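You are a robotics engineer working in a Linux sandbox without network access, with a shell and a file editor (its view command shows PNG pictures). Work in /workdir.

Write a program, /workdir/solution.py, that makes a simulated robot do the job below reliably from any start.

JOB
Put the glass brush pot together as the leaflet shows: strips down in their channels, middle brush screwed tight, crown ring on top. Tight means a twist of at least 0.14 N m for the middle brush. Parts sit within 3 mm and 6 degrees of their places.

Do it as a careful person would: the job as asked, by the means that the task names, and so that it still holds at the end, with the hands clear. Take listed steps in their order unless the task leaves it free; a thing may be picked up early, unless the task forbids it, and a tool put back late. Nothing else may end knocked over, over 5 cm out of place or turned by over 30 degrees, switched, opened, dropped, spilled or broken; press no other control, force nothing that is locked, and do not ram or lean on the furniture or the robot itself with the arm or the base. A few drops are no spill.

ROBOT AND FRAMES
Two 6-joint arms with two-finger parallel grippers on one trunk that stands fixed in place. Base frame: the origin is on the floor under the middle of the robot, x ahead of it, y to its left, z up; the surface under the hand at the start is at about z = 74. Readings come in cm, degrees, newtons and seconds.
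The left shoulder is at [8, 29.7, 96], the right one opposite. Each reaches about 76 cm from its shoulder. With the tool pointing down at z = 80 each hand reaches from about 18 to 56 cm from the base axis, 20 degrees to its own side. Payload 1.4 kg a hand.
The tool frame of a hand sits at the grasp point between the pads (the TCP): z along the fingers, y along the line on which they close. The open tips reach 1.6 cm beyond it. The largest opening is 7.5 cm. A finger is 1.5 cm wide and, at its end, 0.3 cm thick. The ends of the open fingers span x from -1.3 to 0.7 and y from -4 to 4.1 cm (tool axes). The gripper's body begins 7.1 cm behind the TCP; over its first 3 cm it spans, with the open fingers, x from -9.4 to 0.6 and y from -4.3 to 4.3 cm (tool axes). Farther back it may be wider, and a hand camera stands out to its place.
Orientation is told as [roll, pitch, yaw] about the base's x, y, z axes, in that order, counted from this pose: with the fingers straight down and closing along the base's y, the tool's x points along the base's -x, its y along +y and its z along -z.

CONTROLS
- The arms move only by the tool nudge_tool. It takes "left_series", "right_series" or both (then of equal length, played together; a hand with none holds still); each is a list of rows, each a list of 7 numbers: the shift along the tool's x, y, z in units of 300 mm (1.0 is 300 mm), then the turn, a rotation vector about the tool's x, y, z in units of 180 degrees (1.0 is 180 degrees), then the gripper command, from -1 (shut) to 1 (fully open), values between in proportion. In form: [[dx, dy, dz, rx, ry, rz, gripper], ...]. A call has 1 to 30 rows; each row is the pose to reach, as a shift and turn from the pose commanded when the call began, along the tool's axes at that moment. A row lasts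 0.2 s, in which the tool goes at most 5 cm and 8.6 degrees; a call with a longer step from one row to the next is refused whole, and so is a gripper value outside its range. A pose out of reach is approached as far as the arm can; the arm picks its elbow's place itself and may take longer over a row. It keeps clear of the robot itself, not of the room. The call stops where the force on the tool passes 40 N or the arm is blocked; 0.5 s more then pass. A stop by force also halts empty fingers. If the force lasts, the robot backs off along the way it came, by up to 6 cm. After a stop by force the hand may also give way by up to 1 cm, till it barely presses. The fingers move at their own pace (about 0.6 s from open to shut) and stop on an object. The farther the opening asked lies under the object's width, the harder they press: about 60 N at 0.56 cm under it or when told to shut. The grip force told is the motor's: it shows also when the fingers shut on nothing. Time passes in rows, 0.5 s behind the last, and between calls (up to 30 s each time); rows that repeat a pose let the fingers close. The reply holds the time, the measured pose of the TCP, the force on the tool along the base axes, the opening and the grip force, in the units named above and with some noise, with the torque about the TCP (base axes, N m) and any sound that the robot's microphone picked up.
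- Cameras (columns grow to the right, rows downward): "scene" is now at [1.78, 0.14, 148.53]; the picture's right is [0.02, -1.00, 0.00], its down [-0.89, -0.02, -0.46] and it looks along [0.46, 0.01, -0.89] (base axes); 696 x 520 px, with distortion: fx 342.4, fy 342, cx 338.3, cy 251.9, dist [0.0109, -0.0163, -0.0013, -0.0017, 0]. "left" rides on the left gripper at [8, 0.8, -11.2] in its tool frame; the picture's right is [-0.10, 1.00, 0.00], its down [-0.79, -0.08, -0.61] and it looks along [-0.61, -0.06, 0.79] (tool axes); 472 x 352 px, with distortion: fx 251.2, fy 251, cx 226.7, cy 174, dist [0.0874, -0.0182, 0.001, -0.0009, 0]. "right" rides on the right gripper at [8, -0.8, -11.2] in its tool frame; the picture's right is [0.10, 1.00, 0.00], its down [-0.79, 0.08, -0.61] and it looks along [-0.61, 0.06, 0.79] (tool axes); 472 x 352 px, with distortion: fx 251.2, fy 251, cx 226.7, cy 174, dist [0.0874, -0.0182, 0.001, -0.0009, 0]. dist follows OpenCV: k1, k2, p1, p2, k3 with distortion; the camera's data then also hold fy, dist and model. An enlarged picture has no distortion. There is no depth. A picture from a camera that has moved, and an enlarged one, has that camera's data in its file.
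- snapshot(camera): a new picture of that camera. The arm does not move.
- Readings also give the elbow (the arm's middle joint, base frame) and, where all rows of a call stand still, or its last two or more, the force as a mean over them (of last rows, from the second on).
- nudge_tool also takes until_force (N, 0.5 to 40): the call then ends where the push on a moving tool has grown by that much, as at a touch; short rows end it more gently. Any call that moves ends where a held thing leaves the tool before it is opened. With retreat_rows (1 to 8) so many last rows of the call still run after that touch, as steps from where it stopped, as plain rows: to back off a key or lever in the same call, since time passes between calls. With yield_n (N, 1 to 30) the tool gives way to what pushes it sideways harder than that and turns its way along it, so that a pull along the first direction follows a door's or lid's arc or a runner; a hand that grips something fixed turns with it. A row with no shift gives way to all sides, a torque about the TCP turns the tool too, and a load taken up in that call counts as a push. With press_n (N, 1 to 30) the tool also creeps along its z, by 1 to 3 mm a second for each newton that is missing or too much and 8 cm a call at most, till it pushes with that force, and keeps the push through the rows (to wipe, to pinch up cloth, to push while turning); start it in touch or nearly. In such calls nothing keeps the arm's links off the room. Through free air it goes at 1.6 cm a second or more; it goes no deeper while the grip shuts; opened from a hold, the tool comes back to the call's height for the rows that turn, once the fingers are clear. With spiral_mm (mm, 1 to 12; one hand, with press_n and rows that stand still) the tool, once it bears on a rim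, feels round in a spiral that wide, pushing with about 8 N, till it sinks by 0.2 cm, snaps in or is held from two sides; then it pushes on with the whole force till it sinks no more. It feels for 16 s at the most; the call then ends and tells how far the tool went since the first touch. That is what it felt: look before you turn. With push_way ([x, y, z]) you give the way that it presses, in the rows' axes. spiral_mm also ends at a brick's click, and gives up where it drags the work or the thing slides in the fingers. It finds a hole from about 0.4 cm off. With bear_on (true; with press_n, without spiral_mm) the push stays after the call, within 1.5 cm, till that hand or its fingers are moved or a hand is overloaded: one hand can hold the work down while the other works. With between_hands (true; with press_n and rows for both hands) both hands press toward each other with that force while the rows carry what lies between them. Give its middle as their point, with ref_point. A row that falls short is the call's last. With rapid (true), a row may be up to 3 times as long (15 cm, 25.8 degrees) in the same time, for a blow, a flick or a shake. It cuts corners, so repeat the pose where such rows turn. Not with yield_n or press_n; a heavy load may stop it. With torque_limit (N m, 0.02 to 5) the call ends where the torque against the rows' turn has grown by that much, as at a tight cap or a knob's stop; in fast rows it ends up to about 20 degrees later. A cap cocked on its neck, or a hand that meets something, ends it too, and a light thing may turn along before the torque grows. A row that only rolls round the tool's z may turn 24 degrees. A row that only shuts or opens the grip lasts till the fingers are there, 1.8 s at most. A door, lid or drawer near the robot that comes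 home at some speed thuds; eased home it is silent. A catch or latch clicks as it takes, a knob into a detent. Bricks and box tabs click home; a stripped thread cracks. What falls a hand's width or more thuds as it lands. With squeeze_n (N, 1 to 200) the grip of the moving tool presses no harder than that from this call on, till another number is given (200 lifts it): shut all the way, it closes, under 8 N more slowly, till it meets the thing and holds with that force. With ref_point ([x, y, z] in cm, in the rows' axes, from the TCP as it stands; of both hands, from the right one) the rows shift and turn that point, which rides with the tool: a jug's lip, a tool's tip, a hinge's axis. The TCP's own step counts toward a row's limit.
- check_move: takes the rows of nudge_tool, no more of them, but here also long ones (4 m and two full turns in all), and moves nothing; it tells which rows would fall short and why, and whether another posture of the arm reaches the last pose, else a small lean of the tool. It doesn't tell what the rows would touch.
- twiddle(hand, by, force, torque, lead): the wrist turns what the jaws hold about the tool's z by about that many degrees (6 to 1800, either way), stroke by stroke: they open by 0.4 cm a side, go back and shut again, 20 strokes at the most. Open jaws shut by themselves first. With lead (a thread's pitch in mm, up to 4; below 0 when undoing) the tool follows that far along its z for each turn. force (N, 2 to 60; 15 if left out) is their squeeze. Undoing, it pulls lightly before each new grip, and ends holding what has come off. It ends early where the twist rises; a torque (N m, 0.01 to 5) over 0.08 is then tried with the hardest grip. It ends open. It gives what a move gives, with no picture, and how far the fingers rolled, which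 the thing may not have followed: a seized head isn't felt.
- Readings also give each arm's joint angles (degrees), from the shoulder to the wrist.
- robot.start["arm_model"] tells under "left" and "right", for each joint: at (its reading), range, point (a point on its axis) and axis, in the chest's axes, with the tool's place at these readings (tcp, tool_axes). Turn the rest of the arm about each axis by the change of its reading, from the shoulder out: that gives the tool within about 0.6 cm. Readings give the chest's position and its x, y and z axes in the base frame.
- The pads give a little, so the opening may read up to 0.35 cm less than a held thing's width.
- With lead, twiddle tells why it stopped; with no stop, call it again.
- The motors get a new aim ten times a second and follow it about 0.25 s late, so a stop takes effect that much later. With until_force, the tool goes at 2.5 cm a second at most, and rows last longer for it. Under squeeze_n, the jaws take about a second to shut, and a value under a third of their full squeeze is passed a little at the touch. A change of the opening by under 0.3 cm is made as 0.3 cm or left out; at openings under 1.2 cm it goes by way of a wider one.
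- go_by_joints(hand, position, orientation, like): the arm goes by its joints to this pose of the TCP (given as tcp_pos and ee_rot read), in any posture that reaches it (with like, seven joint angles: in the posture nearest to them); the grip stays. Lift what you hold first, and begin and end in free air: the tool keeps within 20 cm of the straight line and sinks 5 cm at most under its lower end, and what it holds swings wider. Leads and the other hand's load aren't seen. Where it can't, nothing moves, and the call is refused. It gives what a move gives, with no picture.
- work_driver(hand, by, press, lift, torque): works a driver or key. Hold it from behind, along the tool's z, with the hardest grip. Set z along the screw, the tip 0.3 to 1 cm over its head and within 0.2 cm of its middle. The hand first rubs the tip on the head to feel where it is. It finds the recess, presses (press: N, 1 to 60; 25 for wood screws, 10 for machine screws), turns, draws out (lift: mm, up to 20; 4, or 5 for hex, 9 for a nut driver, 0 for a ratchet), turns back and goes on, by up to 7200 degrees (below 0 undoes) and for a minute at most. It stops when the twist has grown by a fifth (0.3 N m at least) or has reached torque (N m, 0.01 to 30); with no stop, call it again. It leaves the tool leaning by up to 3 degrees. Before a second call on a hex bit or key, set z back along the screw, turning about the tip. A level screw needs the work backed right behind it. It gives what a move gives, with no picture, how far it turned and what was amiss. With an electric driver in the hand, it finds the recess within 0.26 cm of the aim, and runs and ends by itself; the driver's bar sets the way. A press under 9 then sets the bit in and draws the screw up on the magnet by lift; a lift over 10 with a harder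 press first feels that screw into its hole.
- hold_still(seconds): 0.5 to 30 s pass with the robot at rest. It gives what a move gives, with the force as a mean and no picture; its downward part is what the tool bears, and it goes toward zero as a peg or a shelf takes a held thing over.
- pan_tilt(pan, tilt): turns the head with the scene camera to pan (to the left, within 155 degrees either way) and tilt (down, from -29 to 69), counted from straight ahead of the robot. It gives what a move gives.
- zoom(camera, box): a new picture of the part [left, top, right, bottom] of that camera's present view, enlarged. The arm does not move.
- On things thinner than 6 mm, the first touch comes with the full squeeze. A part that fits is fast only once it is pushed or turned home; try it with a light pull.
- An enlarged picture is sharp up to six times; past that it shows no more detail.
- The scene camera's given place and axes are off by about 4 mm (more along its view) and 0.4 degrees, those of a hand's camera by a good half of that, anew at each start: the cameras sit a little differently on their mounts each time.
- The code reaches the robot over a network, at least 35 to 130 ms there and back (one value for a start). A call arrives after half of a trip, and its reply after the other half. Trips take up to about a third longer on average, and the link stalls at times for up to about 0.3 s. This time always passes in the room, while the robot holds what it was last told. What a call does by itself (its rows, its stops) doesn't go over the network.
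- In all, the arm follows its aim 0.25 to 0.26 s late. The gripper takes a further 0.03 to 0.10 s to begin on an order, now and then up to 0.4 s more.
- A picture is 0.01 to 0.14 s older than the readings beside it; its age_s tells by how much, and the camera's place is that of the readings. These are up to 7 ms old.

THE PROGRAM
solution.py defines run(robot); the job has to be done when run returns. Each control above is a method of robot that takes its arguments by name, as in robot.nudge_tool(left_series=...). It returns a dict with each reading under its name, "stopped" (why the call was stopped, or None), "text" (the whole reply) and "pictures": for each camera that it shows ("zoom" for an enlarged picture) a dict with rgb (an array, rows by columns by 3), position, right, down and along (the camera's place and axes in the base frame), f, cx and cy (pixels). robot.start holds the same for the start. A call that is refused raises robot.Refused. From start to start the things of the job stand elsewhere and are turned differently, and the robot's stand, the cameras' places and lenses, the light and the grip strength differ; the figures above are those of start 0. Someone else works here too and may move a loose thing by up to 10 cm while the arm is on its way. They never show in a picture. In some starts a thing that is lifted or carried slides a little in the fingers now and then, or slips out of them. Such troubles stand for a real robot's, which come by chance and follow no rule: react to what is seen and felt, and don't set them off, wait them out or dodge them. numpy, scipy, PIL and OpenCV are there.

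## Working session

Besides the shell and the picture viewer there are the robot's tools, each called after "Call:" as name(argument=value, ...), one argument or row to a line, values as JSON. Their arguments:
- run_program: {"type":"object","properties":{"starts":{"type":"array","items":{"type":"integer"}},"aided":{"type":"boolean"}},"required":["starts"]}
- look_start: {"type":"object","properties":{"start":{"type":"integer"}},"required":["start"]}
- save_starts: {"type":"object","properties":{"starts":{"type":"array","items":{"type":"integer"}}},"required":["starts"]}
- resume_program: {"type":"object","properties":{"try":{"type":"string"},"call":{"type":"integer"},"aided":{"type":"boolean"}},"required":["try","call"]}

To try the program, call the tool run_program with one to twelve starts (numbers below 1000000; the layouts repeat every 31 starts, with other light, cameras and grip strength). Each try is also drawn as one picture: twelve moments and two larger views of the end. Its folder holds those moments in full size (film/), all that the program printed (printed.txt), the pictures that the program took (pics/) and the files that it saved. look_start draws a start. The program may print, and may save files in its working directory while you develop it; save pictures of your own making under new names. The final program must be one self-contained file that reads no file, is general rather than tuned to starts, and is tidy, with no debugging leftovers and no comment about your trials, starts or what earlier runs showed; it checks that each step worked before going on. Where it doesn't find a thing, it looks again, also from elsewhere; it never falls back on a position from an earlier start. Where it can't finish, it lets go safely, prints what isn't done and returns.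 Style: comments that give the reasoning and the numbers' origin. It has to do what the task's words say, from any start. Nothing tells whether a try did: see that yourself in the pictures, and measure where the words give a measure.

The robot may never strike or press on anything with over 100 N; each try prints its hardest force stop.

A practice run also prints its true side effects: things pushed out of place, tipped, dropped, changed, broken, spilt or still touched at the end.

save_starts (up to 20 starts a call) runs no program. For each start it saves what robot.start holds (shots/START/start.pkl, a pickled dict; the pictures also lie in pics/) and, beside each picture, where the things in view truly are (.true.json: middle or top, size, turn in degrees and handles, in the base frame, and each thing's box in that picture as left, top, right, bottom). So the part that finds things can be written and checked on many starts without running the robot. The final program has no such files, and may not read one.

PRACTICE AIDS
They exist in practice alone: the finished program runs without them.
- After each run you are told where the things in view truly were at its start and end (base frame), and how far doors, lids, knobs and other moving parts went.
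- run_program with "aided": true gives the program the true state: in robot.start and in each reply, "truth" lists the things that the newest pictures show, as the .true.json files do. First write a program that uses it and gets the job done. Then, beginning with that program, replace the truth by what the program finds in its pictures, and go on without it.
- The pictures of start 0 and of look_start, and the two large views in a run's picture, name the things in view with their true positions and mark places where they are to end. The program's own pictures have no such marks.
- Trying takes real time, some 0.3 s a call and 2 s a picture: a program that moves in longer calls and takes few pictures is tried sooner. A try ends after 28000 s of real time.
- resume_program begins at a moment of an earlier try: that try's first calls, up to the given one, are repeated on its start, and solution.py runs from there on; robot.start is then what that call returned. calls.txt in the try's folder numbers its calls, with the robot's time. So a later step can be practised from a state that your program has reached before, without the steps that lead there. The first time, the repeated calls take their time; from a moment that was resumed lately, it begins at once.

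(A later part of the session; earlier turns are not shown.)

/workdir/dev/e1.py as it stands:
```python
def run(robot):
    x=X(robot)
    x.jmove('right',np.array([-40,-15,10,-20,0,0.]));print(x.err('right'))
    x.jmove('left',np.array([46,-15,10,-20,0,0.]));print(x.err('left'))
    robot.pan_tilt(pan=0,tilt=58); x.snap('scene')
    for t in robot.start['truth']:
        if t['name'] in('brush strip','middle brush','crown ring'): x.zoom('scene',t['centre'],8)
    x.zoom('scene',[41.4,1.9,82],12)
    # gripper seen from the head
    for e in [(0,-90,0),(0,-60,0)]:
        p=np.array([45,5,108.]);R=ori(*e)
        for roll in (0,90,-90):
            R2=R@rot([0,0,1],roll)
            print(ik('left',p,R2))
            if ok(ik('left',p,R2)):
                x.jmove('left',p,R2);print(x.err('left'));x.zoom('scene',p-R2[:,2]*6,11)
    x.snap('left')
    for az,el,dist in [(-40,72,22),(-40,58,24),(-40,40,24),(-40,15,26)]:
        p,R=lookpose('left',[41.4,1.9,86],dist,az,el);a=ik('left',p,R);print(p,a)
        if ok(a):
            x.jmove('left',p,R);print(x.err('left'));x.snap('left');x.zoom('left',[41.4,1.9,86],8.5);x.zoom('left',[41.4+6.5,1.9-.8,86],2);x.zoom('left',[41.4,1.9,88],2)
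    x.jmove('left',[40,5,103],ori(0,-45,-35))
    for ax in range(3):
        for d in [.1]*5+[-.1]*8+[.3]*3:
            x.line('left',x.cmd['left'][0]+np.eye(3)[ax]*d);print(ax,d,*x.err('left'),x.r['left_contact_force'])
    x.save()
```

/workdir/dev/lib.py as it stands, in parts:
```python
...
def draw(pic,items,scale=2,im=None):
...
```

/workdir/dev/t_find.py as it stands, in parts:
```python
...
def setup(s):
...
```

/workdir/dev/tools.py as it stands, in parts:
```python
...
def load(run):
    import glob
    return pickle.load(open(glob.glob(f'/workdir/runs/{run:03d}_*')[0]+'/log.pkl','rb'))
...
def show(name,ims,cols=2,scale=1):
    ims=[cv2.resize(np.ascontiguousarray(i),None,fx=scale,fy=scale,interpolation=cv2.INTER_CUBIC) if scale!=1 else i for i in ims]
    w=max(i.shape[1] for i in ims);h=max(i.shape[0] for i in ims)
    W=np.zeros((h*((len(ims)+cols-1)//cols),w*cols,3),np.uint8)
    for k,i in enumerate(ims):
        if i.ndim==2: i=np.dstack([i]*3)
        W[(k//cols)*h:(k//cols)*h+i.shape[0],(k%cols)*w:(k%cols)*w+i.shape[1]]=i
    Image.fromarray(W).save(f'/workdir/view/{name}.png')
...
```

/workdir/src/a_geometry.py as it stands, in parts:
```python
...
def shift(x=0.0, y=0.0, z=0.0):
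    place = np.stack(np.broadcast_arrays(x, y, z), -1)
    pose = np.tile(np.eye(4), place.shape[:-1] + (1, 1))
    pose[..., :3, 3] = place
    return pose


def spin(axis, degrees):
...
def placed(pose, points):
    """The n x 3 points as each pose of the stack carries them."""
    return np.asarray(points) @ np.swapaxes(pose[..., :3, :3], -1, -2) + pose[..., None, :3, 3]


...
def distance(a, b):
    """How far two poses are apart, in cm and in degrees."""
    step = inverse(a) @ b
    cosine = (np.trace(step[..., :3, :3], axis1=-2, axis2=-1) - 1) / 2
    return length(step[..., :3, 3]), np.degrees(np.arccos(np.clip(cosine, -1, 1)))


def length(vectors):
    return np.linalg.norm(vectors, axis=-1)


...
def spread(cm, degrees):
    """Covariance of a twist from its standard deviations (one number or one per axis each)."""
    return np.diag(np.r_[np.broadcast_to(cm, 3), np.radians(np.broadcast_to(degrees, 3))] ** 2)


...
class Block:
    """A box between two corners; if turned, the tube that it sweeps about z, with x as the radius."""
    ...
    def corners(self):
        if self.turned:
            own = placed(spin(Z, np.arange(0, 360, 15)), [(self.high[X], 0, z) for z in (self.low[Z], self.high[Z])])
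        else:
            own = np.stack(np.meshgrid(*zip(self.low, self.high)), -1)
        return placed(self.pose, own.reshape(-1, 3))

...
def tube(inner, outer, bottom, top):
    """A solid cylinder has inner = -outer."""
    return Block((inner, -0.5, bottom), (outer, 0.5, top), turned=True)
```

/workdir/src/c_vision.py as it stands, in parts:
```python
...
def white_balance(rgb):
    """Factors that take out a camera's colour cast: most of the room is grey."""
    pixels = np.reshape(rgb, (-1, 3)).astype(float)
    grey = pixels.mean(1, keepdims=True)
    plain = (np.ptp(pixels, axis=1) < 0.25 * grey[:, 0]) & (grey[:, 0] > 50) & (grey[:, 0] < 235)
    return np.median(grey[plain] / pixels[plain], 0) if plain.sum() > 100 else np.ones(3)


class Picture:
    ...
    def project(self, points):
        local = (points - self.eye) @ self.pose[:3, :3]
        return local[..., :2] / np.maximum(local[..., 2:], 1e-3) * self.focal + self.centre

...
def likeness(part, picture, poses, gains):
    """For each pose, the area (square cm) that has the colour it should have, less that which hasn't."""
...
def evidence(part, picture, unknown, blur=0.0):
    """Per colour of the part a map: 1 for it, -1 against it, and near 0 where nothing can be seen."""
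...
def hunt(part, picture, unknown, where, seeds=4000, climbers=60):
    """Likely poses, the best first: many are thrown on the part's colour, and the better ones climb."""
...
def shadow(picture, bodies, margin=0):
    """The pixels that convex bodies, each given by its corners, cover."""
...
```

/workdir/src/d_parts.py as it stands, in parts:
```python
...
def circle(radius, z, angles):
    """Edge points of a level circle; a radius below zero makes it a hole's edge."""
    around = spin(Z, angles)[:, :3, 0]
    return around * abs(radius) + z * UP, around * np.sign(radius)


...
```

```bash
cd /workdir; cat > dev/t_strips.py <<'E'
from dev.t_find import *
PLATE=Block((-20,-41,80),(16.5,41,89.3))
def rest_cov(pose,eye):
    return spread((.7,.7,.7),(8,8,20))
def region(p,x0,x1,y0,y1):
    return shadow(p,[Block((x0,y0,74),(x1,y1,78)).corners()])
def found(part,p,unknown,where,**kw):
    ps=hunt(part,p,unknown,where,**kw)
    if not len(ps): return None,0
    return ps[0],likeness(part,p,ps[:1],evidence(part,p,unknown))[0]
ims=[]
for s in map(int,sys.argv[1:]):
    L,P,pot,f,C=setup(s);p=P[2];t0=time.time()
    unknown=shadow(p,[tube(0,7.8,-12.8,0).at(pot).corners(),PLATE.corners()])
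    where=region(p,10,85,-20,70)
    tray,sc=found(STRIP_TRAY,p,unknown|(p.map(redness)>.5),region(p,20,75,0,50),seeds=1500,climbers=20)
    tf=fit(STRIP_TRAY,[p],tray,spread((1,1,.02),(.05,.05,3)),.8)
    items=[(STRIP_TRAY,tf.pose)]
    truth=[t for t in L[2]['truth'] if t['name']=='brush strip']
    print('start',s,'tray',round(sc),tf.share)
    for k in range(6):
        pose,sc=found(STRIP,p,unknown,where)
        if pose is None: break
        f=fit(STRIP,[p],pose,spread(.6,(5,5,15)),.4)
        items.append((STRIP,f.pose));unknown=unknown|shadow(p,[b.at(f.pose).corners() for b in STRIP.blocks],1)
        c=placed(f.pose,[(1.2,0,6.5)])[0];t=min(truth,key=lambda t:length(c-t['centre']))
        z=f.pose[:3,2]
        print('  ',round(sc,1),round(f.share,2),c-t['centre'],round((np.degrees(np.arctan2(z[1],z[0]))-t['yaw']+90+90)%180-90,1),round(np.degrees(np.arccos(z[2]))-t['tilt'],1),'moved',np.array(distance(pose,f.pose)))
    print(time.time()-t0)
    im=draw(p,items)[120:960,:1300].copy();cv2.putText(im,str(s),(5,30),0,1,(255,255,0),2);ims.append(im)
show('a',ims[:4],2)
E
python dev/t_strips.py 0 4 14 17
```

```text
start 0 tray 430 0.8011363636363636
   30.0 0.88 [-0.27  0.2   1.11] 2.6 8.9 moved [0.22 1.35]
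   25.3 0.95 [ 0.16  0.04 -0.07] -20.2 0.9 moved [0.12 1.52]
   24.2 0.89 [ 0.09 -0.    0.22] -4.1 -2.2 moved [0.07 3.07]
   19.3 0.87 [-0.13 -0.33  0.57] -2.9 -0.0 moved [0.46 5.14]
   19.3 0.95 [-0.01 -0.15  0.16] 3.7 1.5 moved [0.04 1.62]
   19.2 0.84 [ 0.3   0.31 -0.75] 0.1 0.4 moved [0.16 9.44]
5.608423948287964
start 4 tray 441 0.75
   32.5 0.88 [-0.42  0.48 -0.43] 0.5 0.8 moved [ 0.27 13.17]
   32.0 0.99 [-0.77  0.6  -0.  ] 1.6 2.2 moved [0.19 4.31]
   21.5 0.84 [-0.74  0.2   0.22] 68.5 12.6 moved [0.32 8.38]
   20.3 0.92 [-0.3   0.5  -0.66] -21.0 1.9 moved [0.33 6.32]
   18.3 0.62 [ 2.77  3.05 -4.81] -72.5 80.6 moved [0.18 2.17]
   12.8 0.63 [-0.56  0.27  0.61] 3.7 4.7 moved [ 1.14 16.05]
5.2859766483306885
start 14 tray 223 0.6704545454545454
   31.1 0.55 [ 0.76 -0.09 -0.27] -9.6 12.1 moved [0.37 9.53]
   28.6 0.64 [ 0.19 -0.32 -0.7 ] 0.0 0.5 moved [ 0.48 12.03]
   29.2 0.91 [-0.3  -0.33 -0.56] -0.1 -0.3 moved [ 0.41 31.83]
   24.6 0.77 [-1.25 -1.3   2.08] 16.7 20.7 moved [0.17 6.35]
   21.8 0.61 [-0.58 -0.78 -0.81] -33.4 16.7 moved [0.31 5.14]
   16.6 0.55 [ 0.11 -0.33 -0.38] 2.0 1.1 moved [0.13 1.63]
5.567410469055176
start 17 tray 384 0.8068181818181818
   35.2 0.95 [-1.37  0.31  1.26] -3.3 5.1 moved [0.52 5.11]
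   33.3 0.95 [-0.42  0.51 -0.24] 2.3 3.5 moved [ 0.45 13.78]
   22.8 0.96 [-0.66  0.26  1.01] 3.5 3.7 moved [0.29 3.47]
   22.1 0.76 [-0.5   0.5   0.32] 4.0 -1.2 moved [0.26 6.81]
   22.4 0.9 [-0.45  0.59  0.1 ] 2.3 -2.3 moved [0.19 3.3 ]
   7.5 0.48 [-0.49  0.64  1.31] -0.4 3.3 moved [0.31 5.17]
5.808642148971558
```

View /workdir/view/a.png

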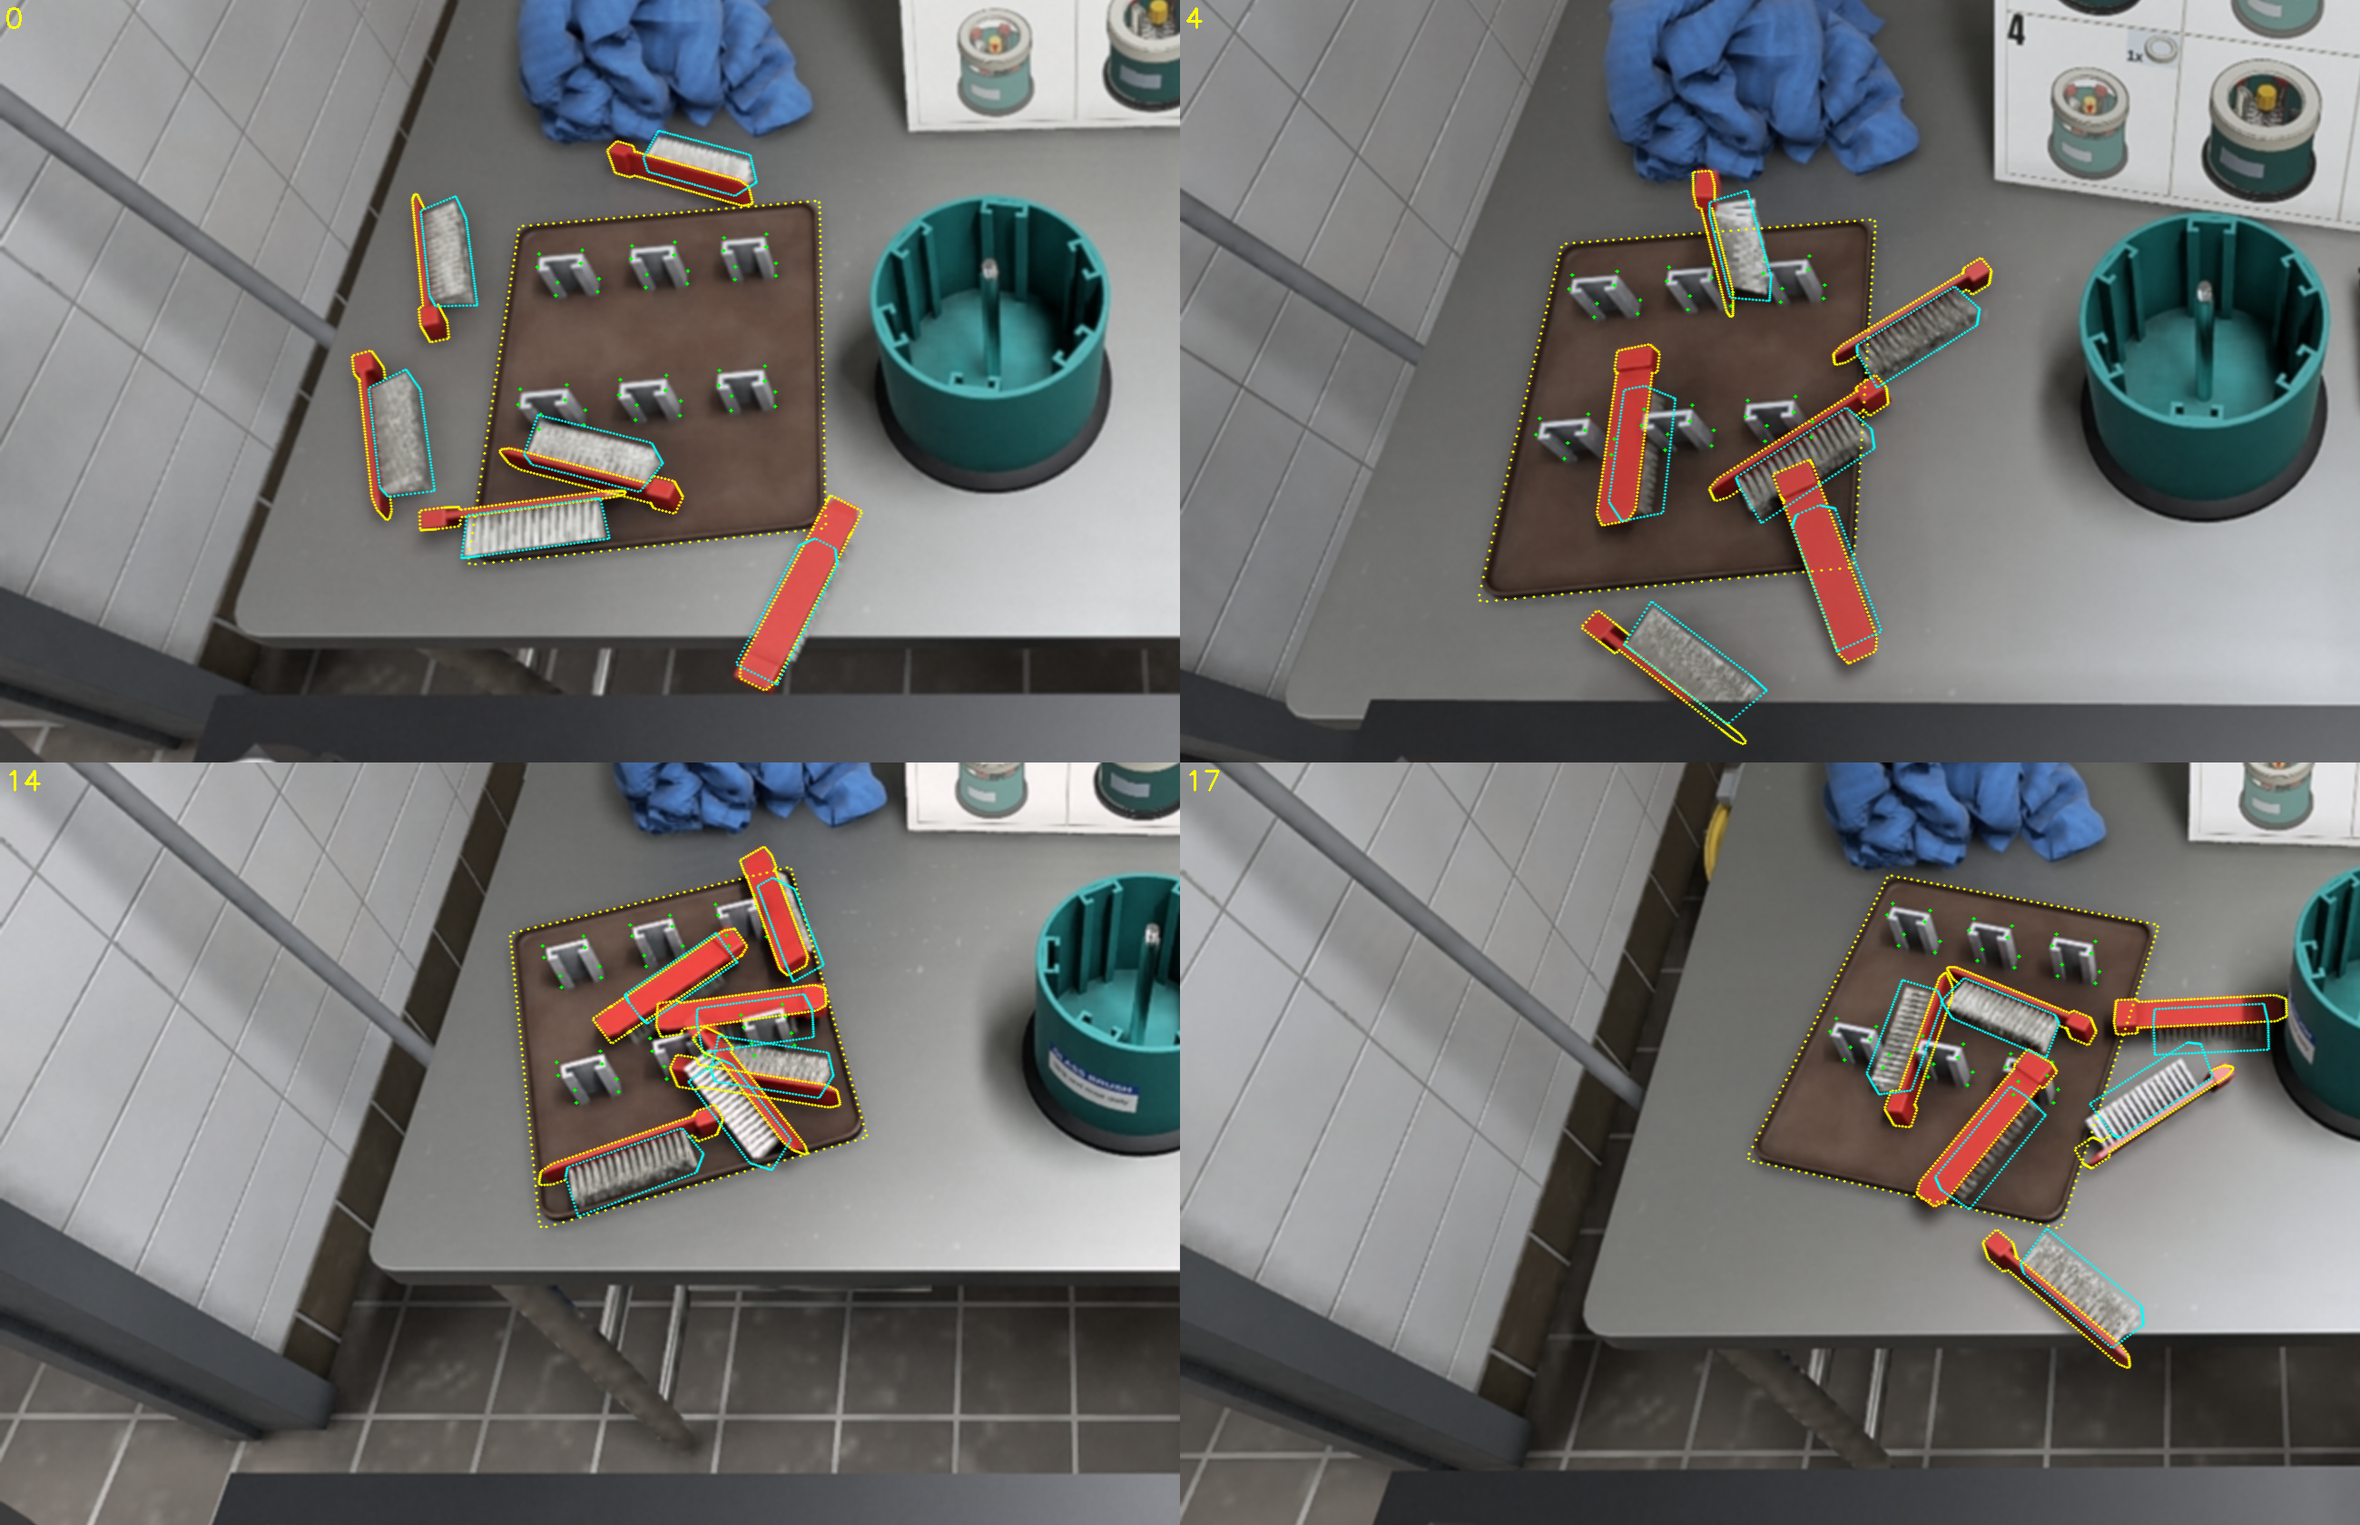

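```bash
cd /workdir; cat > t.py <<'E'
from dev.t_find import *
import json
for s in (0,7,8,13,15,17,2):
    L,P,pot,f,C=setup(s);p=P[2];r=p.rgb
    b=cv2.erode(np.uint8(p.map(brownness)>.9),np.ones((5,5)))>0
    d=r[...,0]-r[...,1:].max(-1);q=d/(r[...,0]+r[...,1:].max(-1)+20)
    print(s,white_balance(L[0]['pic']['rgb']),np.percentile(d[b],[50,99.5]),np.percentile(q[b],[50,99.5]))
    if s==17: print(r[255:262,548:556].astype(int)[::2,::2].tolist())
ims=[]
for s in range(21):
    T=json.load(open(glob.glob(f'shots/{s}/pics/*scene.true.json')[0]))
    T=T if isinstance(T,list) else T.get('things',T)
    t=[t for t in T if 'leaflet' in t['name']]
    pot=[t for t in T if t['name']=='brush pot'][0]
    print(s,[(x['centre'],x['size'],x['yaw']) for x in t],pot['centre'], {x['name'] for x in T}-{'brush pot','brush strip','crown ring','middle brush','ring tray','strip tray'})
E
python t.py
```

```text
0 [0.98 1.   1.02] [21.01 32.66] [0.11 0.14]
7 [0.96 0.98 1.07] [16.84 29.85] [0.11 0.14]
8 [1.04 1.   0.96] [22.49 35.94] [0.11 0.15]
13 [1.02 0.99 0.99] [24.51 40.99] [0.1  0.15]
15 [0.94 0.99 1.07] [20.62 30.76] [0.11 0.14]
17 [1.   0.98 1.03] [18.75 31.71] [0.1  0.15]
[[[123, 118, 117], [127, 124, 122], [135, 131, 130], [141, 137, 136]], [[130, 126, 125], [137, 134, 132], [145, 141, 140], [149, 146, 144]], [[140, 136, 135], [147, 143, 142], [151, 148, 146], [153, 150, 149]], [[148, 145, 143], [151, 148, 147], [153, 150, 149], [156, 153, 151]]]
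2 [0.99 0.99 1.02] [24.15 35.89] [0.11 0.15]
0 [] [41.4, 1.9, 82.1] set()
1 [] [52.2, -15.3, 82.1] set()
2 [] [52.2, -20.4, 82.1] set()
3 [] [47.1, 0.8, 82.1] set()
4 [([65.3, -6.0, 87.3], [42.0, 19.3, 26.5], -100.0)] [39.5, -0.6, 82.1] {'brush pot leaflet'}
5 [] [44.5, -0.5, 82.1] set()
6 [] [43.2, -0.9, 82.1] set()
7 [] [54.6, -1.1, 82.1] set()
8 [] [45.5, -13.2, 82.1] set()
9 [] [49.3, -6.0, 82.1] set()
10 [] [45.7, -13.4, 82.1] set()
11 [] [52.0, -6.1, 82.1] set()
12 [] [59.8, -6.8, 82.1] set()
13 [([67.3, -18.6, 87.3], [42.0, 19.3, 26.5], -91.0)] [45.6, -14.4, 82.1] {'brush pot leaflet'}
14 [] [50.4, -8.3, 82.1] set()
15 [] [41.5, -11.6, 82.1] set()
16 [] [57.8, -6.0, 82.1] set()
17 [] [50.7, -14.7, 82.1] set()
18 [] [57.1, -11.0, 82.1] set()
19 [] [41.6, -5.6, 82.1] set()
20 [] [50.0, -12.1, 82.1] set()
```

```bash
cd /workdir; cat > t.py <<'E'
from dev.t_find import *
ims=[]
for s in (4,13,12,15):
    L,P,pot,f,C=setup(s);p=P[4]
    im=L[4]['pic']['rgb'].copy()
    for t in L[4]['truth']:
        if 'leaflet' in t['name']:
            M=shift(*t['centre'])@spin(Z,t['yaw']);h=np.array(t['size'])/2
            c=p.project(placed(M,Block(-h,h).corners()));print(s,c.round())
            for u in c: cv2.circle(im,tuple(u.astype(int)),3,(255,0,0),-1)
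    ims.append(cv2.resize(im[:330],None,fx=1.4,fy=1.4))
show('a',ims,2)
E
python t.py
```

```text
(no output)
```

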